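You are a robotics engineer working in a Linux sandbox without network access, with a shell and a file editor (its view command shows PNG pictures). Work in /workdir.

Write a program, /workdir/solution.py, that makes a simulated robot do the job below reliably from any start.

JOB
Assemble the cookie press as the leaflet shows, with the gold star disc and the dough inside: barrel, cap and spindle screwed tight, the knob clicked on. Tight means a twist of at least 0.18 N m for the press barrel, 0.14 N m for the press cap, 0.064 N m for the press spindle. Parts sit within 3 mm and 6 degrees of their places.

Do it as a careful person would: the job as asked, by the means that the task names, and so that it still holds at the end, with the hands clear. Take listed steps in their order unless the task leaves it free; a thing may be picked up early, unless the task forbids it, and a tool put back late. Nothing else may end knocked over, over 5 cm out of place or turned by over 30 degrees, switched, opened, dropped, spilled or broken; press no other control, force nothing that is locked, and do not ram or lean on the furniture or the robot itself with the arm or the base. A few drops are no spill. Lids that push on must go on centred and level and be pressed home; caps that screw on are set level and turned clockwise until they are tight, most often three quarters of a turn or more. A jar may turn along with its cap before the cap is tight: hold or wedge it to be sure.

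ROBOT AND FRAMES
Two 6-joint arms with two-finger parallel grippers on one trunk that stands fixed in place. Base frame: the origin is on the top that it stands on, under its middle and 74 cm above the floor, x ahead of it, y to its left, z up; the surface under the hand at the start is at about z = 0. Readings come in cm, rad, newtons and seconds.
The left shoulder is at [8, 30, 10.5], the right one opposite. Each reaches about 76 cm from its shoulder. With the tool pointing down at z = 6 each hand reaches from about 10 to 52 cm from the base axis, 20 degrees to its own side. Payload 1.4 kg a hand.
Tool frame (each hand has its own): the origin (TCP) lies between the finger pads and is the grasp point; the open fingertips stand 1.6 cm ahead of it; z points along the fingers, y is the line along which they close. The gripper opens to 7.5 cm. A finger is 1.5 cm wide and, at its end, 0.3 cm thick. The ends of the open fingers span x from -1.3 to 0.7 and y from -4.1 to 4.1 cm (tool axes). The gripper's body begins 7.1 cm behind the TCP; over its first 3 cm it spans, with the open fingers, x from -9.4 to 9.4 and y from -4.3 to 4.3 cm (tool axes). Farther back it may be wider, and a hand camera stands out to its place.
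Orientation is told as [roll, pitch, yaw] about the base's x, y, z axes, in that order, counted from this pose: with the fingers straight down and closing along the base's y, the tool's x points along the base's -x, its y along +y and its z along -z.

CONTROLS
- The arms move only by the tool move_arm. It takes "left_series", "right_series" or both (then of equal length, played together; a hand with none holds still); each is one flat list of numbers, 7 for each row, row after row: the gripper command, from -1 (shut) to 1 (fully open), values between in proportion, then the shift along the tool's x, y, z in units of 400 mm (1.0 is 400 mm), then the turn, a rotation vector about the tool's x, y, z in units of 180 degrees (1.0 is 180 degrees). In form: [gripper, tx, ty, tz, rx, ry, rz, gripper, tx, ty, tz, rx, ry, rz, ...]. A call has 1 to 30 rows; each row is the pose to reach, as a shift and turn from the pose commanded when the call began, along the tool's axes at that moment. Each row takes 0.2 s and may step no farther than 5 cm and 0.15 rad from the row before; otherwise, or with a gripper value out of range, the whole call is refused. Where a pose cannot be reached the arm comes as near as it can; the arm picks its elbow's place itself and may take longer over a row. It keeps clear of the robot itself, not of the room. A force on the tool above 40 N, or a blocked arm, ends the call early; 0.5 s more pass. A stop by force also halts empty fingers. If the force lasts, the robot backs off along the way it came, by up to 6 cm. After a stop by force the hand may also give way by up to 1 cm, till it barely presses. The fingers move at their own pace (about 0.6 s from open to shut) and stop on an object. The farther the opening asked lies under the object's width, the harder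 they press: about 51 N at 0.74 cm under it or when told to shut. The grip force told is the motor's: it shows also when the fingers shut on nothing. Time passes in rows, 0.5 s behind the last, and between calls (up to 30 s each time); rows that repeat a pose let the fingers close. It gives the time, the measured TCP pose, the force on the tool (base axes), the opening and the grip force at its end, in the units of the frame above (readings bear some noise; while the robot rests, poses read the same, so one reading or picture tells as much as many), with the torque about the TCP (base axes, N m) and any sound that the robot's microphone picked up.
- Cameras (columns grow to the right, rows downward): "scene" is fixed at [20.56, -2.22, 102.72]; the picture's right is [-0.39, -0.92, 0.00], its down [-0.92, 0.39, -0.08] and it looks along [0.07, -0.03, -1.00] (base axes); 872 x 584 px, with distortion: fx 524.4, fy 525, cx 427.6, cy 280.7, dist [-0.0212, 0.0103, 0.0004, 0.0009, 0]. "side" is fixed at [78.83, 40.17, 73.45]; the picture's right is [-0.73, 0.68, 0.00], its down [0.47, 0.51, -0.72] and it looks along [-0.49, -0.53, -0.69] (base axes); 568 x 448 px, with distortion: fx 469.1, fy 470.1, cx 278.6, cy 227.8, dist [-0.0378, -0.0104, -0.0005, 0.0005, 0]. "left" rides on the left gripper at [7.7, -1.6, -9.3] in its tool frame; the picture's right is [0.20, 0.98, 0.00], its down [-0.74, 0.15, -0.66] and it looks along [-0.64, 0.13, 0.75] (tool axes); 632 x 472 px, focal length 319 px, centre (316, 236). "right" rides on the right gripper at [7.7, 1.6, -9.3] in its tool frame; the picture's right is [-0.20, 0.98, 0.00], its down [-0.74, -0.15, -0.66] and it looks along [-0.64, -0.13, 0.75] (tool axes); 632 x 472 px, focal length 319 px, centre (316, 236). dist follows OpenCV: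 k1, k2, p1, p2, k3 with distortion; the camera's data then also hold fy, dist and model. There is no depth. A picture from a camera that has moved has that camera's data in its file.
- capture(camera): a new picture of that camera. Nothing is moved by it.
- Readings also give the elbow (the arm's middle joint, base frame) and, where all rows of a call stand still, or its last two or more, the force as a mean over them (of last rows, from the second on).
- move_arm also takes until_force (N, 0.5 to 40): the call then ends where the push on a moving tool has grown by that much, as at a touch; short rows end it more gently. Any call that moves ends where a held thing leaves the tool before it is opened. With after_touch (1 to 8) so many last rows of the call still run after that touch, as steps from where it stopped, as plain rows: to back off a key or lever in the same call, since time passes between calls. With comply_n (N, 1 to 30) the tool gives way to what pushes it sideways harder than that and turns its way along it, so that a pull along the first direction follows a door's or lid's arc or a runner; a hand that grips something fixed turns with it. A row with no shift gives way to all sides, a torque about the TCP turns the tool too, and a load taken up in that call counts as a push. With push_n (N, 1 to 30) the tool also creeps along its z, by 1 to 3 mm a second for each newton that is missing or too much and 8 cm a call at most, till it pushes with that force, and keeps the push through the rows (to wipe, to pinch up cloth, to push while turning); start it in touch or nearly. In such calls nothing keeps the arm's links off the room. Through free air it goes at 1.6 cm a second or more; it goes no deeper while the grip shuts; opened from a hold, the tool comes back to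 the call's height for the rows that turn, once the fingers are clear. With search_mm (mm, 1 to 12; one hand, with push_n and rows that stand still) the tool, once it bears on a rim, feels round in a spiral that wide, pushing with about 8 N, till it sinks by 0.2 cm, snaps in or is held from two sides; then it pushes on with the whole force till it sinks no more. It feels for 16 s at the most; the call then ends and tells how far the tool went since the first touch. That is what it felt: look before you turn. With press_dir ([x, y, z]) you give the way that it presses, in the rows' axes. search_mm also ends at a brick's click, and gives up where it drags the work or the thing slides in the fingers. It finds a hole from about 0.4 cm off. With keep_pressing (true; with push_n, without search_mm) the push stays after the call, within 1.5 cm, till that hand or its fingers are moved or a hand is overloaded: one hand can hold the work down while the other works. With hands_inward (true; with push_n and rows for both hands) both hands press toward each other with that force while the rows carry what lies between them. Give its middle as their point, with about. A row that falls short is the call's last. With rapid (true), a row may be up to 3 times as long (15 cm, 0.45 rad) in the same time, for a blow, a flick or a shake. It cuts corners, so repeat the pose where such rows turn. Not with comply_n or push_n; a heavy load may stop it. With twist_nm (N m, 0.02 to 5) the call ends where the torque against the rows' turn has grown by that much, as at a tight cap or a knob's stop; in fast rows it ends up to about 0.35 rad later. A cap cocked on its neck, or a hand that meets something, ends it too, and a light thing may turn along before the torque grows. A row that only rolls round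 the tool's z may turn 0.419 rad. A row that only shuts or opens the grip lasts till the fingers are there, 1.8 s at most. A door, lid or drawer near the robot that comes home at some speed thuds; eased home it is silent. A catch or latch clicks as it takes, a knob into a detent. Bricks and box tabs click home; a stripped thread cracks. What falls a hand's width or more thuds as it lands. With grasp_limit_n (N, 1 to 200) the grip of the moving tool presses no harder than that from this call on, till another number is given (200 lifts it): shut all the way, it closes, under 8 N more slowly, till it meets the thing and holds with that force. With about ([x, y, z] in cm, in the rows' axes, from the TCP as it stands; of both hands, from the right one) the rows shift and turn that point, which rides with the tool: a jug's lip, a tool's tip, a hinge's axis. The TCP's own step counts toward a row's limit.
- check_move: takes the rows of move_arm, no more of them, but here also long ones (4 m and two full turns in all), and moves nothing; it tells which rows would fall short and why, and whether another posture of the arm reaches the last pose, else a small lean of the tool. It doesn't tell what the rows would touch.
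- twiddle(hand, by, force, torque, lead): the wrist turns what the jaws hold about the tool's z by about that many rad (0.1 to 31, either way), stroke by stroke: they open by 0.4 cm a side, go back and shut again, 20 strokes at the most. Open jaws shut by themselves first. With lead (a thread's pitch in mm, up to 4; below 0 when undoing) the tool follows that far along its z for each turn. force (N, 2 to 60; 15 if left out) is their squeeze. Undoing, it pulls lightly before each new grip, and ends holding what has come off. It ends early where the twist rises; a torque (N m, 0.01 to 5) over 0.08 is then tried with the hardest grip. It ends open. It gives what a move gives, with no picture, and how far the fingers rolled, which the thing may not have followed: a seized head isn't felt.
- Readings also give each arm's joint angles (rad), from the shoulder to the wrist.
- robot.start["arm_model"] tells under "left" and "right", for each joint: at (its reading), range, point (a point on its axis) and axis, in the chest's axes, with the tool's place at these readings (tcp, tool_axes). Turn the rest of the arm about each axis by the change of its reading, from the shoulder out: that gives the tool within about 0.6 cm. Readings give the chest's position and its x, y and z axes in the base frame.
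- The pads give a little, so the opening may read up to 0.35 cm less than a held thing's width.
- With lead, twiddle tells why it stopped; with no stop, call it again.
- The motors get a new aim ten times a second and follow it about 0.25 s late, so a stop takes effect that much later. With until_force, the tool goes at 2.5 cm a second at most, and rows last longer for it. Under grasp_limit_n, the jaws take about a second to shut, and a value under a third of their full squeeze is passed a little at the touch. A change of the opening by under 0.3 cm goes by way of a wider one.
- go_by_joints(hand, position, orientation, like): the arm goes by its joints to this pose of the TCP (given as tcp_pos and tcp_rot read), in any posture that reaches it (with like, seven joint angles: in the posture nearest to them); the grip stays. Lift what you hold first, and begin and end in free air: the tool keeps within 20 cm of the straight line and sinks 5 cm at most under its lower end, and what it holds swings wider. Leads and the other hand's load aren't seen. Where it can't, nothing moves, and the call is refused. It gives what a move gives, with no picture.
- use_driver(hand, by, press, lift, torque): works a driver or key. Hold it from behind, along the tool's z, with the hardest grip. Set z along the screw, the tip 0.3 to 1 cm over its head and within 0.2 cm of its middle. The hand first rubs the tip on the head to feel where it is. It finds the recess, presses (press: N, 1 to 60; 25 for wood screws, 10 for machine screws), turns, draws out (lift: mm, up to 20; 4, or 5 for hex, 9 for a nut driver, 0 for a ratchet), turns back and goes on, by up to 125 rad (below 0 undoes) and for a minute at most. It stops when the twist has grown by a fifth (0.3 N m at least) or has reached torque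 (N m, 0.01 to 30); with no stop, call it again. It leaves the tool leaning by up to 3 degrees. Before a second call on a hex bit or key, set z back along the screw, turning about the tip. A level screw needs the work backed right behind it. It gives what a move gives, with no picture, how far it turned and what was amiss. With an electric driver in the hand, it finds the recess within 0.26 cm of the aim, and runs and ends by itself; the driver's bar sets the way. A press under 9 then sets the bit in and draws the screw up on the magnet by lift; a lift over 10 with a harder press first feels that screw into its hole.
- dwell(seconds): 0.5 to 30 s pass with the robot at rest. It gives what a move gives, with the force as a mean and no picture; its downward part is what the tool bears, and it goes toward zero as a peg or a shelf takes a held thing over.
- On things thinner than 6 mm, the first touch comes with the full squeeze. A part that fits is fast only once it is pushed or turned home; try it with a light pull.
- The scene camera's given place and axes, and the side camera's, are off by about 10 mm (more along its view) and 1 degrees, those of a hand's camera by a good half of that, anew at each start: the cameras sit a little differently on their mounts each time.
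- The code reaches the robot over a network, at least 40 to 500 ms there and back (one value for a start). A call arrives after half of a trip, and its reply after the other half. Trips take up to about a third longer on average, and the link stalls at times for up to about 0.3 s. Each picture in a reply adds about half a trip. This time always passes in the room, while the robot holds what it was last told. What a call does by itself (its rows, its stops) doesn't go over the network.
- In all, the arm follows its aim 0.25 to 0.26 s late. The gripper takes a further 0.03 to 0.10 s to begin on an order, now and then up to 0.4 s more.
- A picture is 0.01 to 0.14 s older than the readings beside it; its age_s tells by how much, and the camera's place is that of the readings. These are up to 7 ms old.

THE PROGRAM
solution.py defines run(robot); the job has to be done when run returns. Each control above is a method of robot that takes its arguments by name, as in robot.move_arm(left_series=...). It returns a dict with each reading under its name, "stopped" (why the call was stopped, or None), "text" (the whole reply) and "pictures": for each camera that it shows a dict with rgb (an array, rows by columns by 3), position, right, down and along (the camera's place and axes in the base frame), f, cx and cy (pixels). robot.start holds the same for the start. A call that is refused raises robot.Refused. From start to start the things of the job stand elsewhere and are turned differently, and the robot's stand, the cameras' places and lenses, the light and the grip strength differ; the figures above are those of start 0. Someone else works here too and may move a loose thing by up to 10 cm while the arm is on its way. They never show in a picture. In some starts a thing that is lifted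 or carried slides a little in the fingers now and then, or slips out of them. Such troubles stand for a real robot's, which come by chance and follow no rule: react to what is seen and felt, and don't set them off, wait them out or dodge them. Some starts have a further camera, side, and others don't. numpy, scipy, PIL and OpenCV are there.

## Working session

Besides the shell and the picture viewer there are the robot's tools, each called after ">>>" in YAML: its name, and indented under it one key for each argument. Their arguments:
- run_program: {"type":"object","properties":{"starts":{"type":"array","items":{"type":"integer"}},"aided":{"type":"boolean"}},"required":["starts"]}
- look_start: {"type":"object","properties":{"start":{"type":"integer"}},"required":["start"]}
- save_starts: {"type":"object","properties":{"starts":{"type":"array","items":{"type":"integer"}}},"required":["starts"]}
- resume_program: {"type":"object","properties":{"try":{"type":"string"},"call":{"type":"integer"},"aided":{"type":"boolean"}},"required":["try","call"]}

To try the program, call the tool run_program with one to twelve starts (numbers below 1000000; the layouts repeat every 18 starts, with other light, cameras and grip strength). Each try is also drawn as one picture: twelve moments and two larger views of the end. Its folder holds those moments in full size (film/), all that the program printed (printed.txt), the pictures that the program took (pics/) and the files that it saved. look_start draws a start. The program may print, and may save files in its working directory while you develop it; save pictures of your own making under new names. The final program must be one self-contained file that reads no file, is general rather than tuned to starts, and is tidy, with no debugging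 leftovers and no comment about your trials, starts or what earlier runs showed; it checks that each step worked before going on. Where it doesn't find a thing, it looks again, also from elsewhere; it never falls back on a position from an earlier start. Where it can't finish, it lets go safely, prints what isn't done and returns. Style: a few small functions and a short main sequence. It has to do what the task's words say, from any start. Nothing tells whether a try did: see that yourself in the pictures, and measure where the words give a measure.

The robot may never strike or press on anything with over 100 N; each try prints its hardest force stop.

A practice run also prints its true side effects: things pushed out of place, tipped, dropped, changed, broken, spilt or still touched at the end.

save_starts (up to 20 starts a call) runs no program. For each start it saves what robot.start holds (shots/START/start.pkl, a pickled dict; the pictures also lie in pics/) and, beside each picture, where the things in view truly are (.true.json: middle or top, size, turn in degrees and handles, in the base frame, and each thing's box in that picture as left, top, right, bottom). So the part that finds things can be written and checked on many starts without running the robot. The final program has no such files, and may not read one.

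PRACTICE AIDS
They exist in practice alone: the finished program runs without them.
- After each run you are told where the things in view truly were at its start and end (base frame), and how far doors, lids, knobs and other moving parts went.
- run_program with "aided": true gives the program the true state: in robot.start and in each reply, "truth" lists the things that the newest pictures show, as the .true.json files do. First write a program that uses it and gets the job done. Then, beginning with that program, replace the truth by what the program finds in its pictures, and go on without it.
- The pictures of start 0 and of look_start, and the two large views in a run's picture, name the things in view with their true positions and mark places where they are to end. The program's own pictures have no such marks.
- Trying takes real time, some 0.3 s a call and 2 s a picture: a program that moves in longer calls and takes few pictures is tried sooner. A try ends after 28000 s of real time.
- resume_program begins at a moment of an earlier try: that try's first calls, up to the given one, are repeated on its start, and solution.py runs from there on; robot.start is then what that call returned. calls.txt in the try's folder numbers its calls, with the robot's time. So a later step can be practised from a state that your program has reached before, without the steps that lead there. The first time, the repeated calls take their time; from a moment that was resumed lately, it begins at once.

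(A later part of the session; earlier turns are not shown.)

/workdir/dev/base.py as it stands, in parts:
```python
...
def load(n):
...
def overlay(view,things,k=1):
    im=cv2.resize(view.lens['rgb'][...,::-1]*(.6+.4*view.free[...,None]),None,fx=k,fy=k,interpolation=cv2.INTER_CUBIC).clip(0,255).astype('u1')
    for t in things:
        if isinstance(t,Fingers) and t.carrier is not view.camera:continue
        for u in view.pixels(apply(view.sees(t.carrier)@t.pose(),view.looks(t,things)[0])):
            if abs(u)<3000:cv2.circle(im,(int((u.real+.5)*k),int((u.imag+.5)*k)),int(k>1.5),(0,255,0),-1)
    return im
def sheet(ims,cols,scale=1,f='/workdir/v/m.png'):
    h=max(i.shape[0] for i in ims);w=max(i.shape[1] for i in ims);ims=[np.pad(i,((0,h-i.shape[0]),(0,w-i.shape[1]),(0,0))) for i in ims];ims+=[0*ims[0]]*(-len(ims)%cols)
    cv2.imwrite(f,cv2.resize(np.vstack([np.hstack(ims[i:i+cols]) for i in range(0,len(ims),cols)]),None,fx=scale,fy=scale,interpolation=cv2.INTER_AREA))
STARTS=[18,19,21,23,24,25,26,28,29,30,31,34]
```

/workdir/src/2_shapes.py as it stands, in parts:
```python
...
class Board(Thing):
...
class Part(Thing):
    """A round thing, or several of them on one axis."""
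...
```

```bash
cd /workdir && cat src/1_geometry.py src/2_shapes.py
```

```text
"""Assembles the cookie press with two arms.

Lengths are in cm, angles in rad, forces in N and torques in N m. A pose is a 4 x 4 matrix, and most
helpers also take stacks of poses. A part's own frame has z along its axis and z = 0 at its underside.
"""
import itertools

import cv2
import numpy as np
from numpy.linalg import inv, norm
from scipy.spatial.transform import Rotation


class Trouble(Exception):
    """A step did not work out."""


# ---------------------------------------------------------------- geometry

X, Y, Z = np.eye(3)
DOWN = np.diag([-1.0, 1.0, -1.0, 1.0])


def pose(shift=(0, 0, 0), turn=(0, 0, 0)):
    shift, turn = np.broadcast_arrays(shift, turn)
    T = np.tile(np.eye(4), shift.shape[:-1] + (1, 1))
    T[..., :3, :3] = Rotation.from_rotvec(turn.reshape(-1, 3) * 1.0).as_matrix().reshape(shift.shape + (3,))
    T[..., :3, 3] = shift
    return T


def unpose(T):
    """Shift and rotation vector of a pose, as six numbers."""
    turn = Rotation.from_matrix(T[..., :3, :3].reshape(-1, 3, 3)).as_rotvec()
    return np.concatenate([T[..., :3, 3], turn.reshape(T.shape[:-2] + (3,))], -1)


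def nudge(six):
    return pose(six[..., :3], six[..., 3:])


def along(axis, distance):
    return pose(shift=np.multiply.outer(distance, axis))


def about(axis, angle):
    cross = np.zeros((4, 4))
    cross[[2, 0, 1], [1, 2, 0]] = axis
    cross = cross - cross.T
    return np.eye(4) + np.multiply.outer(np.sin(angle), cross) + np.multiply.outer(1 - np.cos(angle), cross @ cross)


def apply(T, points):
    return points @ np.swapaxes(T[..., :3, :3], -1, -2) + T[..., None, :3, 3]


def unit(v):
    return v / (norm(v, axis=-1, keepdims=True) + 1e-12)


def grid(*axes):
    """All combinations of the values, one array for each axis."""
    return np.reshape(np.meshgrid(*axes, indexing="ij"), (len(axes), -1))


def aligned(T, axis):
    """T, turned the short way about its origin till its z lies along the axis."""
    turn = unit(np.cross(T[:3, 2], axis) + 1e-9 * T[:3, 0]) * np.arccos(np.clip(T[:3, 2] @ axis, -1, 1))
    return pose(T[:3, 3], turn) @ pose(-T[:3, 3]) @ T


# ---------------------------------------------------------------- the arm's build

AXES = np.array([Z, Y, Y, Y, X, Z])
LINKS = [pose([2, 0, 10.5]), pose([0, 0, 26.4]), pose([25.225, 0, 0]), pose([0, 0, -7.4]), pose(),
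         DOWN @ pose([4.4, 0, 16.63])]
LOWEST = np.array([-2.5, -1.536, -1.776, -2.866, -1.536, -2.059])
HIGHEST = np.array([2.5, 2.059, 1.243, 0.205, 1.536, 2.059])


def chain(q):
    """The frames at the ends of the six links, in the frame of the arm's foot. The last is the TCP."""
    steps = (about(axis, q[..., i]) @ link for i, (axis, link) in enumerate(zip(AXES, LINKS)))
    return list(itertools.accumulate(steps, np.matmul))


def levers(q):
    """How the TCP shifts with each joint."""
    frames = np.stack(chain(q), -3)
    joints = frames @ inv(LINKS)
    return np.cross((joints[..., :3, :3] @ AXES[..., None])[..., 0], frames[..., 5:, :3, 3] - joints[..., :3, 3])


def joint_angles(T):
    """The inverse of chain. Out of reach, the elbow's angle lies beyond its limit."""
    x, y, z = np.moveaxis((T @ inv(LINKS[5]))[..., :3, 3], -1, 0)
    heading = np.arctan2(y, x)
    M = about(Z, -heading) @ T @ DOWN
    pitch = np.arctan2(M[..., 0, 2], M[..., 2, 2])
    out, up = np.hypot(x, y) - 2 + 7.4 * np.sin(pitch), z - 10.5 + 7.4 * np.cos(pitch)
    bend = np.arccos(np.clip((out ** 2 + up ** 2 - 26.4 ** 2 - 25.225 ** 2) / (2 * 26.4 * 25.225), -1, 1))
    shoulder = np.arctan2(out, up) - np.arctan2(25.225 * np.sin(bend), 26.4 + 25.225 * np.cos(bend))
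    elbow = np.where(bend > 0.3, bend - np.pi / 2, -9)
    return np.stack([heading, shoulder, elbow, pitch - shoulder - elbow, -np.arcsin(np.clip(M[..., 1, 2], -1, 1)),
                     np.arctan2(M[..., 1, 0], M[..., 1, 1])], -1)


def block(first, last, counts):
    """Points of a tapering block between two rectangles, each given as z, x from, x to, y from, y to."""
    s, u, v = grid(*(np.linspace(0, 1, n) for n in counts))
    z, x0, x1, y0, y1 = np.outer(first, 1 - s) + np.outer(last, s)
    return np.c_[x0 + u * (x1 - x0), y0 + v * (y1 - y0), z]


def hull(opening, mirror):
    """The arm's convex pieces as (link, points in its frame). The first two are the camera and its stalk."""
    finger = [block((1.6, -.5, .7, 0, .3), (-1.2, -3.6, .7, 0, 1), (6, 5, 2)),
              block((-1.2, -3.6, .7, 0, 1), (-6.3, -9.8, .8, 0, 2.75), (5, 7, 2))]
    return [(5, block((-9.3, 7, 8.6, .6, 2.6), (-11.2, 7, 10.3, .4, 2.9), (3, 3, 3)) * [1, mirror, 1]),
            (5, block((-11.2, -2, 10.3, 0, 2.9), (-13.2, -2, 9.5, 0, 2.9), (2, 8, 2)) * [1, mirror, 1]),
            *[(5, (piece + opening / 2 * Y) * [1, side, 1]) for piece in finger for side in (1, -1)],
            (5, block((-6.6, -9.6, .8, -opening / 2 - 2.7, opening / 2 + 2.7), (-10, -9.4, .8, -4.4, 4.4), (2, 7, 7))),
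            (5, block((-10, -7.6, -1.2, -3.2, 3.2), (-20, -7.6, -1.2, -3.2, 3.2), (5, 3, 3))),
            (3, block((-3.3, -3.3, 8.5, -3.3, 3.3), (10.5, -3.3, 6, -3.5, 3.5), (5, 4, 3))),
            (2, block((-3, -27, 0, -3.5, 3.5), (8.5, -27, -20, -3.5, 3.5), (3, 8, 2))),
            (1, block((3, -3, 3, -4.3, 4.3), (-26, -3, 3, -4.3, 4.3), (8, 2, 2)))]


# ---------------------------------------------------------------- the things

RED, GOLD, BLUE, WHITE, YELLOW, BLACK, STEEL, WOOD = range(8)
# Half cross-sections of the round things: corners (radius, height), and the colour where it changes.
PROFILES = {
    "foot": [(1.88, 0, RED), (3.7, 0), (3.7, .15), (3, 1.25), (3, 3.4), (2.65, 3.4), (2.52, 3.28), (2.52, 1.2),
             (1.88, 1.2)],
    "disc": [(0, 0, GOLD), (2.43, 0), (2.43, .35), (0, .35)],
    "seal": [(1.92, 0, BLUE), (2.44, 0), (2.44, .43), (1.92, .43)],
    "barrel": [(2.18, 0, STEEL), (2.47, 0), (2.47, 7.87, RED), (2.47, 8.85, STEEL), (2.47, 11), (2.18, 11)],
    "dough": [(0, 0, YELLOW), (1.62, 0), (1.85, .23), (1.85, 7.77), (1.62, 8), (0, 8)],
    "piston": [(0, 0, WHITE), (2.1, 0), (2.1, 1.2), (.79, 1.2), (.79, 3.1), (0, 3.1)],
    "cap": [(2.55, 0, RED), (2.95, 0), (2.95, 1.8), (1.2, 1.8, STEEL), (1.2, 3), (.6, 3), (.52, 1.4, RED),
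            (2.55, 1.4)],
    "spindle": [(0, 0, STEEL), (.5, 0), (.5, 5.6), (1.15, 5.6), (1.15, 7.4), (.38, 7.4), (.38, 8.5), (0, 8.5)],
    "knob": [(.45, 0, BLACK), (1.2, 0), (1.2, .6), (1.88, 1.3), (1.88, 2), (1.3, 2.6), (0, 2.8), (0, 1.2), (.45, 1.2)],
    "slit disc": [(0, 0, WHITE), (2.43, 0), (2.43, .35), (0, .35)],
    "socket": [(.6, 0, WOOD), (1.5, 0), (1.5, 3), (.6, 3)],
}
BOARD = np.array([16, 36, 1.2])  # half depth, half width, thickness
FINGER = np.array([(-3.68, .11, -2.09), (-1.41, -.02, .47), (-.4, -.02, 1.59), (.58, -.02, 1.59), (.68, .22, 1.6),
                   (.7, .7, -1.14), (.71, 2.21, -4.78)]) + 3.75 * Y  # outline of an open finger
# How far a thing may be from where it is thought to be: shift and turn.
FIXED = np.full(6, 1e-5)
RESTING = np.array([1, 1, .03, .004, .004, .3])
LOOSE = np.array([1, 1, .7, .3, .3, .3])


def dotted(corners, spacing):
    """Points along a line through the corners, and its direction at each."""
    dots = [(a + s * (b - a), unit(b - a)) for a, b in zip(corners, corners[1:])
            for s in np.linspace(0, 1, 2 * int(norm(b - a) / spacing) + 3)[1::2]]
    return np.swapaxes(dots, 0, 1)


class Thing:
    """Something whose pose is measured, in the base frame or in the tool frame of its carrier."""

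    def __init__(self, place, doubt, carrier=None):
        self.middle = np.zeros(3)
        self.put(place, doubt, carrier)

    def put(self, place, doubt, carrier=None):
        self.place, self.doubt, self.carrier, self.error = place, doubt, carrier, np.zeros(6)

    def pose(self):
        pivot = pose() if self.carrier else pose(apply(self.place, self.middle)[0])
        return pivot @ nudge(self.error) @ inv(pivot) @ self.place


class Fingers(Thing):
    def looks(self, eye):
        edge = dotted(FINGER, .3)
        points, tangents = np.concatenate([edge, edge * [1, -1, 1]], 1)
        inside = 0.8 * points + 0.2 * FINGER.mean(0) * np.where(points * Y < 0, -1, 1)
        return points, tangents, inside, np.full(len(inside), BLACK)


class Board(Thing):
    def looks(self, eye):
        corners = BOARD * [(1, 1, 1), (1, -1, 1), (-1, -1, 1), (-1, 1, 1), (1, 1, 1)]
        sides = [dotted(np.array([a, b]) * [1, 1, (eye - a)[:2] @ (a + b)[:2] < 0], 1)
                 for a, b in zip(corners, corners[1:])]
        face = grid(np.linspace(-.95, .95, 8), np.linspace(-.97, .97, 16), [1]).T * BOARD
        return *np.concatenate(sides, 1), face, np.full(len(face), WOOD)

    def beyond(self, points):
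        """How far the points lie outside the board's rim, seen from above."""
        return (abs(apply(inv(self.pose()), points)) - BOARD)[..., :2].max(-1)


class Part(Thing):
    """A round thing, or several of them on one axis."""

    def __init__(self, name, place=pose(), doubt=LOOSE):
        super().__init__(place, doubt)
        self.name, self.faces = name, np.zeros((0, 8))
        self.add(name, 0)

    def add(self, name, level):
        """Each face holds its first corner, its own run, the run of the face before, and both their colours."""
        corners = np.array([c[:2] for c in PROFILES[name]]) + [0, level]
        colours = [c[2] for c in itertools.accumulate(PROFILES[name], lambda a, b: (*b, a[2]))]
        runs = np.roll(corners, -1, 0) - corners
        self.faces = np.r_[self.faces, np.c_[corners, runs, np.roll(runs, 1, 0), colours, np.roll(colours, 1)]]
        self.radius, self.height = self.faces[:, :2].max(0)
        self.middle, self.size = self.height / 2 * Z, np.hypot(self.radius, self.height / 2)

    def hit(self, eye, rays):
        """How far each ray from the eye gets before it meets the part, and at which face."""
        r, z, dr, dz = self.faces.T[:4]
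        t0, t1 = (z - eye[2]) / rays[:, 2:], dz / rays[:, 2:]
        flat = rays[:, :1] + 1j * rays[:, 1:2]
        start, run = complex(*eye[:2]) + t0 * flat, t1 * flat
        a, b = abs(run) ** 2 - dr ** 2 + 1e-12, (start * run.conj()).real - r * dr
        root = b ** 2 - a * (abs(start) ** 2 - r ** 2)
        s = (np.multiply.outer([1, -1], abs(root) ** .5) - b) / a
        reach = np.where((root > 0) & (s >= 0) & (s <= 1) & (t0 + s * t1 > 0), t0 + s * t1, np.inf).min(0)
        return reach.min(1), reach.argmin(1)

    def looks(self, eye):
        """What shows from the eye: points on edges, their directions, points on faces, their colours."""
        away, bearing = np.hypot(*eye[:2]) + 1e-9, np.arctan2(eye[1], eye[0])
        edges = []
        for r, z, dr, dz, last_dr, last_dz, colour, last_colour in self.faces:
            angles = np.linspace(0, 2 * np.pi, int(21 * r), endpoint=False)
            facing = np.outer([dz, last_dz], away * np.cos(angles) - r) - np.c_[[dr, last_dr]] * (eye[2] - z)
            crease = colour != last_colour or abs(np.angle(complex(dr, dz) / complex(last_dr, last_dz))) > .9
            edges += [(r, z, a, 0, 0, 1) for a in angles[crease | (facing.prod(0) < 0)]]
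            if dz and r + dr + r and abs(limb := (r + dr * (eye[2] - z) / dz) / away) < 1:
                edges += [(r + s * dr, z + s * dz, side * np.arccos(limb), dr, dz, 0) for side in (1, -1)
                          for s in np.linspace(0, 1, 2 * int(abs(dz) / .3) + 3)[1::2]]
        r, z, angle, dr, dz, round_ = np.array(edges).T[..., None]
        outward = np.cos(angle + bearing) * X + np.sin(angle + bearing) * Y
        points, tangents = r * outward + z * Z, unit(dr * outward + dz * Z + round_ * np.cross(Z, outward))
        shown = self.hit(eye, unit(points - eye))[0] > norm(points - eye, axis=1) - .12
        across = np.arange(-self.size, self.size, .37)
        rays = unit(apply(aligned(pose(self.middle), unit(eye - self.middle)), grid(across, across, [0]).T) - eye)
        reach, face = self.hit(eye, rays)
        met = reach < np.inf
        return points[shown], tangents[shown], eye + rays[met] * reach[met, None], self.faces[face[met], 6].astype(int)
```

```bash
cd /workdir && cat src/3_arm.py src/4_vision.py dev/base.py dev/t7.py
```

```text
# ---------------------------------------------------------------- moving an arm

PLAY = np.array([4, 11, -10, 7, -8, 5]) * 1e-3     # how far friction lets each joint trail its aim
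STIFFNESS = np.array([80, 80, 80, 11, 11, 10])     # N m per rad
# How far the readings may be off: the arm's foot (6), joint offsets (6), joint sag (6), camera mount (6).
ARM_DOUBT = np.array([1, 1, 1, .015, .015, .02, .02, .015, .03, .06, .06, .06,
                      1e-6, 3e-4, 1e-3, 1e-3, 1e-3, 1e-3, .5, .5, .5, .006, .006, .006])


class Arm:
    """One arm. Joint angles are those that the motors read, poses are true ones."""

    def __init__(self, robot, side):
        self.robot, self.side, self.reading = robot, side, robot.start
        self.mirror = np.array([-1, 1, 1, 1, -1, -1]) if side == "left" else np.ones(6)
        self.foot = pose([6, -30 * self.mirror[0], 0])
        self.mount = inv(self.read_pose()) @ told_pose(robot.start["pictures"][side])
        self.error, self.doubt = np.zeros(24), ARM_DOUBT
        self.aim, self.aim_known, self.opening, self.held = self.joints(), False, 7.5, None

    def read(self, name):
        return np.array(self.reading[f"{self.side}_{name}"])

    def read_pose(self):
        return pose(self.read("tcp_pos"), Rotation.from_euler("xyz", self.read("tcp_rot")).as_rotvec()) @ DOWN

    def joints(self):
        return joint_angles(inv(self.foot) @ self.read_pose())

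    def bent(self, q):
        """The true joint angles at these readings."""
        return q + self.error[..., 6:12] + self.error[..., 12:18] * levers(q)[..., 2]

    def tcp(self, q=None):
        return self.foot @ nudge(self.error[..., :6]) @ chain(self.bent(self.joints() if q is None else q))[-1]

    def solve(self, T):
        """The readings at which the TCP is at T."""
        q = joint_angles(inv(self.foot @ nudge(self.error[:6])) @ T)
        return q - self.error[6:12] - self.error[12:18] * levers(q - self.error[6:12])[..., 2]

    def eye(self):
        """The camera's pose in the tool frame."""
        return self.mount @ nudge(self.error[..., 18:])

    def pieces(self, q, opening):
        frames = self.foot @ nudge(self.error[:6]) @ np.array(chain(self.bent(q)))
        return [apply(frames[link], points) for link, points in hull(opening, self.mirror[0])]

    def play(self, rows, **options):
        """Aims at the rows of joint angles in turn. Tells whether all of them ran."""
        for part in np.array_split(np.clip(rows, LOWEST + .003, HIGHEST - .003), (len(rows) + 20) // 21):
            steps = unpose(inv(chain(self.aim)[-1]) @ chain(part)[-1]) / np.repeat([40, np.pi], 3)
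            series = np.insert(steps, 0, self.opening / 3.75 - 1, axis=1).ravel().tolist()
            self.reading = self.robot.move_arm(**{f"{self.side}_series": series}, **options)
            self.aim = part[-1]
            if self.reading["stopped"] or "out of reach" in self.reading["text"]:
                self.aim, self.aim_known = self.joints(), False
                return False
        return True

    def renew_aim(self):
        """Rows count from the robot's own aim, which is not told: this sets it."""
        T = self.foot @ chain(self.aim)[-1] @ DOWN
        self.reading = self.robot.go_by_joints(hand=self.side, position=T[:3, 3].tolist(),
                                               orientation=Rotation.from_matrix(T[:3, :3]).as_euler("xyz").tolist())
        self.aim_known = True


def told_pose(picture):
    axes = np.transpose([picture["right"], picture["down"], picture["along"]])
    return pose(picture["position"], Rotation.from_matrix(axes).as_rotvec())


def route(corners, pace=3.0):
    """Rows of joint angles that lead from the first corner through the others."""
    rows = []
    for a, b in zip(corners, corners[1:]):
        T = chain(np.linspace(a, b, 9))[-1]
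        step = norm(unpose(inv(T[:-1]) @ T[1:]).reshape(8, 2, 3), axis=2) / [pace, 0.13]
        rows.extend(np.linspace(a, b, int(8 * step.max()) + 2)[1:])
    return np.array(rows)


# ---------------------------------------------------------------- seeing

RNG = np.random.default_rng(0)


class View:
    """A picture, with how the arms stood when it was taken. Pixels are complex numbers."""

    def __init__(self, picture, camera, arms):
        self.lens, self.camera = picture, camera
        self.stance = {arm: (arm.joints(), arm.read("width")) for arm in arms}
        self.error, self.doubt = np.zeros(6), np.repeat([.03, .0015], 3) if camera in arms else FIXED
        self.rgb = cv2.GaussianBlur(picture["rgb"].astype("f4"), (0, 0), .7)
        slope = ((cv2.Sobel(self.rgb, -1, 1, 0) + 1j * cv2.Sobel(self.rgb, -1, 0, 1)) ** 2).sum(2)
        self.edges = slope / (abs(slope) + 50 ** 2)
        self.colours = colour_match(self.rgb)
        self.cover()

    def sees(self, carrier):
        """From the tool frame of a carrier, or from the base frame, to the camera's frame."""
        T = carrier.tcp(self.stance[carrier][0]) if carrier else pose()
        if self.camera not in self.stance:
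            return inv(self.camera.pose()) @ T
        if carrier is self.camera:
            return inv(carrier.eye())
        return inv(self.camera.tcp(self.stance[self.camera][0]) @ nudge(self.error) @ self.camera.eye()) @ T

    def pixels(self, points):
        k1, k2, p1, p2, k3 = self.lens.get("dist", np.zeros(5))
        u = (points[..., 0] + 1j * points[..., 1]) / np.maximum(points[..., 2], 1e-3)
        r = np.minimum(abs(u) ** 2, 2)
        u = u * (1 + r * (k1 + r * (k2 + r * k3)) + 2 * (r < 2) * (p2 * u.real + p1 * u.imag)) + r * complex(p2, p1)
        return (u.real * self.lens["f"] + self.lens["cx"] - .5
                + 1j * (u.imag * self.lens.get("fy", self.lens["f"]) + self.lens["cy"] - .5))

    def index(self, pixels):
        rows, columns = self.free.shape
        return np.clip(pixels.imag + .5, 0, rows - 1).astype(int), np.clip(pixels.real + .5, 0, columns - 1).astype(int)

    def cover(self):
        """Marks what the arms and the picture's border leave free."""
        self.free = np.pad(np.ones(np.subtract(self.edges.shape, 6), "u1"), 3)
        for arm, (q, opening) in self.stance.items():
            for piece in arm.pieces(q, opening)[slice(2, 7) if arm is self.camera else slice(None)]:
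                points = apply(self.sees(arm) @ inv(arm.tcp(q)), piece)
                if len(u := self.pixels(points[points[:, 2] > 2])):
                    cv2.fillConvexPoly(self.free, cv2.convexHull(np.c_[u.real, u.imag].astype("i4")), 0)
        self.free = cv2.erode(self.free, np.ones((5, 5)))

    def outline(self, T, points, tangents):
        """Pixels and normals of edge points."""
        u = self.pixels(apply(T, points))
        run = self.pixels(apply(T, points + .01 * tangents)) - u
        return u, 1j * run / (abs(run) + 1e-12)

    def looks(self, thing, others=()):
        """The thing's looks from here, without what other things hide."""
        T = self.sees(thing.carrier) @ thing.pose()
        points, tangents, face, colours = thing.looks(inv(T)[:3, 3])
        spots = apply(T, np.r_[points, face])
        shown = spots[:, 2] > 2
        for other in others:
            if isinstance(other, Part) and other is not thing:
                S = inv(self.sees(other.carrier) @ other.pose())
                rays = unit(spots) @ S[:3, :3].T
                near = norm(np.cross(rays, other.middle - S[:3, 3]), axis=1) < other.size
                shown[near] &= other.hit(S[:3, 3], rays[near])[0] > norm(spots[near], axis=1)
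        edge, flat = np.split(shown, [len(points)])
        return points[edge], tangents[edge], face[flat], colours[flat]

    def offsets(self, u, normals, width):
        """How far along each normal the likeliest edge lies, and how clear it is."""
        s = np.arange(-int(2.5 * width + 2), int(2.5 * width + 2) + .1, .5)
        probe = (u[:, None] + s * normals[:, None]).astype("c8")
        line = cv2.remap(self.rgb, probe.real, probe.imag, cv2.INTER_LINEAR, borderMode=cv2.BORDER_REPLICATE)
        slope = cv2.blur(norm(line[:, 2:] - line[:, :-2], axis=2), (3, 1))
        a, b, c, s = slope[:, :-2], slope[:, 1:-1], slope[:, 2:], s[2:-2]
        merit = (b >= a) * (b > c) * b / (b + 10) * np.exp(-s ** 2 / 2 / width ** 2)
        best = np.arange(len(u)), merit.argmax(1)
        offset = s[best[1]] + np.clip((a - c) / (a - 2 * b + c - 1e-6), -1, 1)[best] / 4
        return offset, (merit[best] > 0) * b[best] ** 2 / (b[best] ** 2 + 7 ** 2) / (1 + (offset / (.6 * width)) ** 2)


def colour_match(rgb):
    return None


def varied(owner, changes, measure):
    """What measure() gives for each of these changes to the owner's error."""
    error = owner.error
    owner.error = error + changes
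    result = np.broadcast_to(measure(), (len(changes), 4, 4))
    owner.error = error
    return result


def adjust(views, things, cameras=(), others=(), widths=(4, 3, 2, 1.5, 1, 1)):
    """Least squares: moves the things and cameras till the things' edges lie on those in the pictures."""
    owners = [*views, *things, *cameras]
    doubt = np.concatenate([owner.doubt for owner in owners])
    slots = dict(zip(owners, np.split(np.arange(len(doubt)), np.cumsum([len(owner.doubt) for owner in owners]))))
    looks = {}
    for step, width in enumerate(widths):
        H, g = np.eye(len(doubt)), -np.concatenate([owner.error for owner in owners]) / doubt
        places = {t: (t.pose(), varied(t, 1e-3 * np.diag(t.doubt), t.pose)) for t in things}
        for view, carrier in itertools.product(views, {thing.carrier for thing in things}):
            movers = [view] + [view.camera] * (view.camera in cameras)
            C = view.sees(carrier)
            moved = np.concatenate([varied(m, 1e-3 * np.diag(m.doubt), lambda: view.sees(carrier)) for m in movers])
            for thing in things:
                fingers = isinstance(thing, Fingers)
                if thing.carrier is not carrier or fingers and carrier is not view.camera:
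                    continue
                if step % 3 == 0:
                    looks[view, thing] = view.looks(thing, [*things, *others])[:2]
                place, shifted = places[thing]
                u, normals = view.outline(C @ place, *looks[view, thing])
                shown = (view.free[view.index(u)] > 0) | fingers
                if shown.any():
                    points, u, normals = looks[view, thing][0][shown], u[shown], normals[shown]
                    offset, weight = view.offsets(u, normals, width)
                    J = ((view.pixels(apply(np.r_[moved @ place, C @ shifted], points)) - u) / normals).real / 1e-3
                    k = np.concatenate([slots[owner] for owner in (*movers, thing)])
                    H[np.ix_(k, k)] += J * weight @ J.T / width ** 2
                    g[k] += J * weight @ offset / width ** 2
        change = np.linalg.solve(H, g) * doubt
        for owner in owners:
            owner.error = owner.error + change[slots[owner]]
    for owner in (*things, *cameras):
        owner.spread = np.linalg.cholesky(inv(H)[np.ix_(slots[owner], slots[owner])]).T * owner.doubt
import pickle,glob,time,sys
for _f in sorted(glob.glob('/workdir/src/[0-9]*.py')):exec(compile(open(_f).read(),_f,'exec'))
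np.set_printoptions(precision=2,suppress=True,linewidth=220);cv2.setNumThreads(1)
MO={'left':pose([7.75,-1.6,-9.31],[-.5995,-.488,1.3025]),'right':pose([7.75,1.6,-9.31],[-.515,-.633,1.690])}
NAMES={'press foot ring':'foot','star disc':'disc','sealing ring':'seal','dough roll':'dough','press piston':'piston','press barrel':'barrel','press cap':'cap','press spindle':'spindle','press knob':'knob','slit disc':'slit disc'}
def truth_poses(tr):
    o={}
    for t in tr:
        if t['name'] in NAMES:
            a,y=np.radians([t['tilt'],t['yaw']-90]);n=NAMES[t['name']]
            o[n]=pose(t['centre'])@about(Z,y)@about(Y,a)@along(Z,-Part(n).height/2)
        elif 'board' in t['name']:o['board']=pose([*t['centre'][:2],0])@about(Z,np.radians(t['yaw']+90))
    return o
class FakeRobot:
    def __init__(s,start):s.start=start
def load(n):
    st,L=pickle.load(open(f'/workdir/runs/020_start{n}/log.pkl','rb'));r=FakeRobot(st);arms={s:Arm(r,s) for s in('right','left')};views=[];tr=[];cams=dict(arms)
    for c,reading,cap in L:
        p=cap['pictures'][c];tr+=cap['truth'];reading=dict(reading)
        if c in arms:
            arms[c].mount=MO[c];T=told_pose(p)@inv(MO[c])@DOWN;reading[c+'_tcp_pos']=T[:3,3];reading[c+'_tcp_rot']=Rotation.from_matrix(T[:3,:3]).as_euler('xyz')
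        else:cams[c]=Thing(told_pose(p),np.array([1,1,1.5,.017,.017,.017]))
        for a in arms.values():a.reading=reading
        views.append(View(p,cams[c],list(arms.values())))
    return cams,views,truth_poses(tr)
def overlay(view,things,k=1):
    im=cv2.resize(view.lens['rgb'][...,::-1]*(.6+.4*view.free[...,None]),None,fx=k,fy=k,interpolation=cv2.INTER_CUBIC).clip(0,255).astype('u1')
    for t in things:
        if isinstance(t,Fingers) and t.carrier is not view.camera:continue
        for u in view.pixels(apply(view.sees(t.carrier)@t.pose(),view.looks(t,things)[0])):
            if abs(u)<3000:cv2.circle(im,(int((u.real+.5)*k),int((u.imag+.5)*k)),int(k>1.5),(0,255,0),-1)
    return im
def sheet(ims,cols,scale=1,f='/workdir/v/m.png'):
    h=max(i.shape[0] for i in ims);w=max(i.shape[1] for i in ims);ims=[np.pad(i,((0,h-i.shape[0]),(0,w-i.shape[1]),(0,0))) for i in ims];ims+=[0*ims[0]]*(-len(ims)%cols)
    cv2.imwrite(f,cv2.resize(np.vstack([np.hstack(ims[i:i+cols]) for i in range(0,len(ims),cols)]),None,fx=scale,fy=scale,interpolation=cv2.INTER_AREA))
STARTS=[18,19,21,23,24,25,26,28,29,30,31,34]
from base import *
# colour statistics: scene views, parts placed by truth then fitted
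S={}
for n in STARTS:
    cams,views,tp=load(n);v=views[0]
    things=[Board(T,RESTING*.1) if k=='board' else Part(k,T,RESTING*.1) for k,T in tp.items()]
    Ls=[(t.pose(),v.looks(t,things)) for t in things];P=np.vstack([apply(T,l[0]) for T,l in Ls]);Tn=np.vstack([l[1]@T[:3,:3].T for T,l in Ls])
    u,nr=v.outline(v.sees(None),P,Tn);g=grid(np.arange(-30,31,2),np.arange(-30,31,2));d=g[0]+1j*g[1]
    b=d[(v.edges[v.index(u+d[:,None])]/nr**2).real.sum(1).argmax()];cams['scene'].error=np.array([0,0,0,b.imag,-b.real,0])/v.lens['f']
    t0=time.time();adjust([v],things,[cams['scene']],widths=(4,4,3,3,2,2,1,1));print(n,b,cams['scene'].error*[1,1,1,57,57,57],time.time()-t0)
    for t in things:
        _,_,F,c=v.looks(t,things);rgb=v.rgb[v.index(v.pixels(apply(v.sees(None)@t.pose(),F)))]
        for k in set(c):S.setdefault((getattr(t,'name','board'),k),[]).append(np.median(rgb[c==k],0))
for k,x in S.items():print(k,' '.join('%d,%d,%d'%tuple(a) for a in x))
```

```bash
cd /workdir && cat dev/e12.py; echo ------; cat dev/proto.py; echo ------; cat dev/proto2.py; ls shots | head -30
```

```text
import pickle
VIEWS=np.array([[1.0,.1,-.4,.1,-.3,-.7],[.5,.4,-.9,.1,.1,-1.9],[.1,0,0,-.3,.7,-1.2],[.1,-.1,-.1,0,.5,1.1],[.3,-.2,.2,-.8,.6,1.9],[1.4,.3,-.4,.1,-.6,1.6],[1.3,-.2,.2,-.7,-.7,1.6],[0,-.9,.4,-.2,.4,.7]])
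PARK=joint_angles(pose([15,0,28],[0,-.85,0])@DOWN)
def run(robot):
    arms=[Arm(robot,s) for s in('right','left')];LOG=[]
    def snap(c):LOG.append((c,dict(last().reading),robot.capture(camera=c)))
    last=lambda:max(arms,key=lambda a:a.reading['clock'])
    for a in arms:
        a.renew_aim();T=chain(a.aim)[-1]
        up=[joint_angles(pose(T[:3,3]*[1,1,0]+[0,0,z],[0,-p,0])@DOWN) for z,p in((14,0),(18,.2))]
        ok=a.play(route([a.aim,*up,PARK]))
    snap('scene')
    if 'side' in robot.start['pictures']:snap('side')
    for a in arms:
        for v in VIEWS*a.mirror:
            mid=(a.aim+v)/2-[0,.05,.1,0,0,0]
            ok&=a.play(route([a.aim,mid,v]));snap(a.side)
        ok&=a.play(route([a.aim,PARK]))
    if not ok:print('short')
    pickle.dump((robot.start,LOG),open('log.pkl','wb'))
------
import pickle,time
np.set_printoptions(precision=2,suppress=True,linewidth=200)
LOG=[];VERB=1
BAND=np.array([4,11,10,7,8,5])*1e-3
def twist(d): d=np.asarray(d,float);return pose(rot(d[3:]),d[:3])
def grav(ch,q):
    T,P,A=ch.fk(q,True)
    cs=[(P[1]+P[2])/2,(P[2]+P[3])/2,P[3],(P[5]*2+T[:3,3])/3];ms=[1.2,0.9,0.5,1.0];last=[1,2,2,5]
    return np.array([sum(m*np.cross(c-P[i],[0,0,-.098])@A[i] for c,m,l in zip(cs,ms,last) if l>=i) for i in range(6)])
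def up(G,h): G=G.copy();G[2,3]+=h;return G
class Arm:
    def __init__(s,robot,side,n):
        s.r=robot;s.side=side;s.ch=Chain(robot.start,side);s.last=robot.start;s.c={k:np.array(v) for k,v in CAL[n,side].items()}
        s.lag=np.zeros(6);s.cmd=s.read();s.g=1 if s.last[side+'_gripper_force']<3 else -1
    def read(s): return pose(rpy(s.last[s.side+'_tcp_rot']),s.last[s.side+'_tcp_pos'])
    def q(s): return s.ch.ik(s.read(),np.delete(s.last[s.side+'_joint angles'],2))[0]
    def true(s):
        q=s.q();return twist(s.c['base'])@s.ch.fk(q+s.c['dq']+s.c['sag']*grav(s.ch,q))
    def solve(s,G):
        q=s.ch.ik(inv(twist(s.c['base']))@G,s.q())[0]-s.c['dq'];return q-s.c['sag']*grav(s.ch,q)
    def at(s,p,pitch=0,roll=0):
        b=s.ch.point[0];return pose(rot(np.arctan2(p[1]-b[1],p[0]-b[0])*UP)@rot([0,-pitch,0])@rot(roll*UP)@DOWN,p)
    def rows(s,poses,tag='',**k):
        rows=[]
        for T in poses:
            D=inv(s.cmd)@T;rows+=[s.g,*(D[:3,3]/40),*(rotvec(D[:3,:3])/np.pi)]
        q0=s.q();c0=s.ch.ik(s.cmd,q0)[0]
        s.last=s.r.move_arm(**{s.side+'_series':[float(x) for x in rows]},**k);s.cmd=poses[-1]
        s.lag=np.clip(s.lag+s.ch.ik(s.cmd,s.q())[0]-c0-s.q()+q0,-BAND,BAND)
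        odd=s.last['stopped'] or 'out of reach' in s.last['text']
        if odd or 'push_n' in k or 'comply_n' in k:s.cmd=s.read()
        if odd or tag:s.say(tag)
    def say(s,tag):
        l=s.last;T=s.true()
        print(' ',tag,l['clock'],T[:3,3],'F',l[s.side+'_wrist_force'],'T',l[s.side+'_wrist_torque'],'w',l[s.side+'_width'],l[s.side+'_gripper_force'],{k[:25]:str(v)[11:90] for k,v in l.items() if v and not k.startswith(('stopped ','left_','right_','chest','truth','text','pict','clock')) and 'allow a turn' not in k})
    def line(s,G,step=2.5):
        D=inv(s.cmd)@G;v=rotvec(D[:3,:3]);n=min(28,int(max(np.linalg.norm(D[:3,3])/step,np.linalg.norm(v)/0.12))+1)
        return [s.cmd@pose(rot(v*i/n),D[:3,3]*i/n) for i in range(1,n+1)]
    def go(s,G,step=2.5,tag='',**k): s.rows(s.line(s.ch.fk(s.solve(G)),step),tag,**k)
    def shift(s,d,step=.5,tag='',**k): G=s.cmd.copy();G[:3,3]+=d;s.rows(s.line(G,step),tag,**k)
    def jgo(s,G):
        s.cmd=T=s.ch.fk(s.solve(G));s.last=s.r.go_by_joints(hand=s.side,position=T[:3,3].tolist(),orientation=to_rpy(T[:3,:3]).tolist())
    def settle(s,G):
        goal=s.solve(G);h=[]
        for i in range(9):
            q=s.q();e=goal-q;d=np.linalg.norm(s.true()[:3,3]-G[:3,3]);h.append(round(d*10,1))
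            if d<0.05 and abs(e).max()<.01 or i==8:break
            sg=np.sign(e);dc=np.where(abs(e)>0.0007,0.9*e+sg*np.maximum(0.6*BAND-sg*s.lag,0),0)
            s.rows([s.cmd@inv(s.ch.fk(q))@s.ch.fk(q+dc)])
        if VERB:print('  settle',*h)
    def grip(s,w,f=None,tag=''):
        s.g=w/3.75-1;s.rows([s.cmd],tag,**({'grasp_limit_n':f} if f else {}))
    def snap(s,tag,cam=None):
        r=s.r.capture(camera=cam or s.side);LOG.append((cam or s.side,tag,s.last,r));return r
    def truth(s,*names):
        t={x['name']:x for x in s.last['truth']};o=[]
        for n in names:
            x=[v for k,v in t.items() if n in k];o.append(x[0] if x else None)
        print('TRUE',[(n,x and (x['centre'],x['tilt'],x['yaw'])) for n,x in zip(names,o)])
        return np.array(o[0]['centre']) if o[0] else None
    def see(s,*n):
        s.snap('scene','scene');s.last=s.r.dwell(seconds=0.5);return s.truth(*n)
    def park(s): p=[21,30 if s.side=='left' else -30,28];s.cmd=pose(rpy([0,-.85,0]),p);s.last=s.r.go_by_joints(hand=s.side,position=p,orientation=[0,-.85,0])
    def roll(s,a,step=.25,tag='roll',**k):
        n=int(abs(a)/step)+1;s.rows([s.cmd@pose(rot([0,0,a*i/n]),[0,0,0]) for i in range(1,n+1)],tag,**k)
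def run(robot):
    try: main(robot)
    finally: pickle.dump((robot.start,LOG),open('log.pkl','wb'))
------
KJ=np.array([80,80,80,11,11,10.])
def ff(s,G,F):
    q=s.solve(G);T,P,A=s.ch.fk(q,True)
    return s.ch.fk(q+np.cross(A,T[:3,3]-P)@np.array(F)/100/KJ)
def sync(s):
    T=s.cmd=s.read();s.last=s.r.go_by_joints(hand=s.side,position=T[:3,3].tolist(),orientation=to_rpy(T[:3,:3]).tolist())
def yaws(s,*names):
    t={x['name']:x for x in s.last['truth']};return [(t['press '+n]['centre'],t['press '+n]['tilt'],t['press '+n]['yaw']) for n in names if 'press '+n in t]
def stroke(R,p,r0,r1,F,w,g,names,n=14,**k):
    G=R.at(p,0,r0);R.go(G);R.grip(0,g)
    R.rows(R.line(ff(R,G,[0,0,-F]),.5));t0=R.last[R.side+'_wrist_torque'][2]
    R.rows([ff(R,R.at(p,0,r),[0,0,-F]) for r in np.linspace(r0,r1,n)[1:]],**k)
    l=R.last;print('stroke F',l[R.side+'_wrist_force'],'T',t0,l[R.side+'_wrist_torque'][2],'lag',1000*(R.ch.ik(R.cmd,R.q())[0]-R.q())[5].round(4),'z',R.true()[2,3].round(2),yaws(R,*names),{k:v for k,v in l.items() if 'sound' in k or 'hear' in k})
    z=R.true()[2,3];R.go(R.true(),.5);R.grip(w);return z
0
1
10
11
12
13
14
15
16
17
2
3
4
5
6
7
8
9
```

View /workdir/start0/pics/000_scene.png

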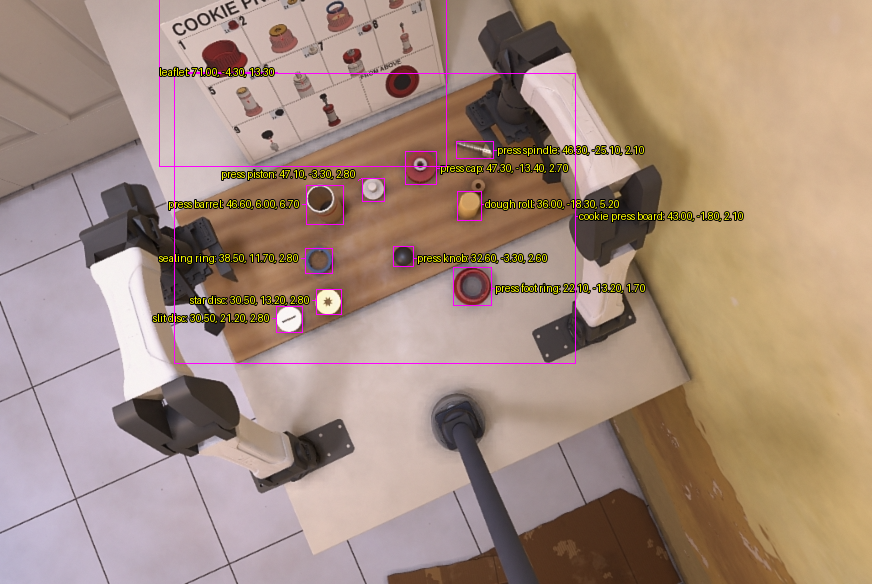

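```bash
cd /workdir/dev && cat > t8.py <<'E'
from base import *
ims=[]
for n in STARTS[:6]:
    cams,views,tp=load(n);v=views[0]
    things=[Board(T,RESTING*.1) if k=='board' else Part(k,T,RESTING*.1) for k,T in tp.items()]
    ims.append(overlay(v,things));print(n,v.rgb.shape,v.lens['f'],v.lens['position'])
sheet(ims,2,.9)
E
python3 t8.py
```

```text
18 (584, 872, 3) 551.1 [ 18.45  -0.27 102.5 ]
19 (584, 872, 3) 754.6 [12.75 15.88 99.21]
21 (584, 872, 3) 704.6 [ 12.81  13.48 101.44]
23 (584, 872, 3) 735.5 [ 9.82 12.18 98.26]
24 (584, 872, 3) 766.7 [ 17.81  17.49 100.3 ]
25 (584, 872, 3) 702.7 [ 17.72   3.31 104.2 ]
```

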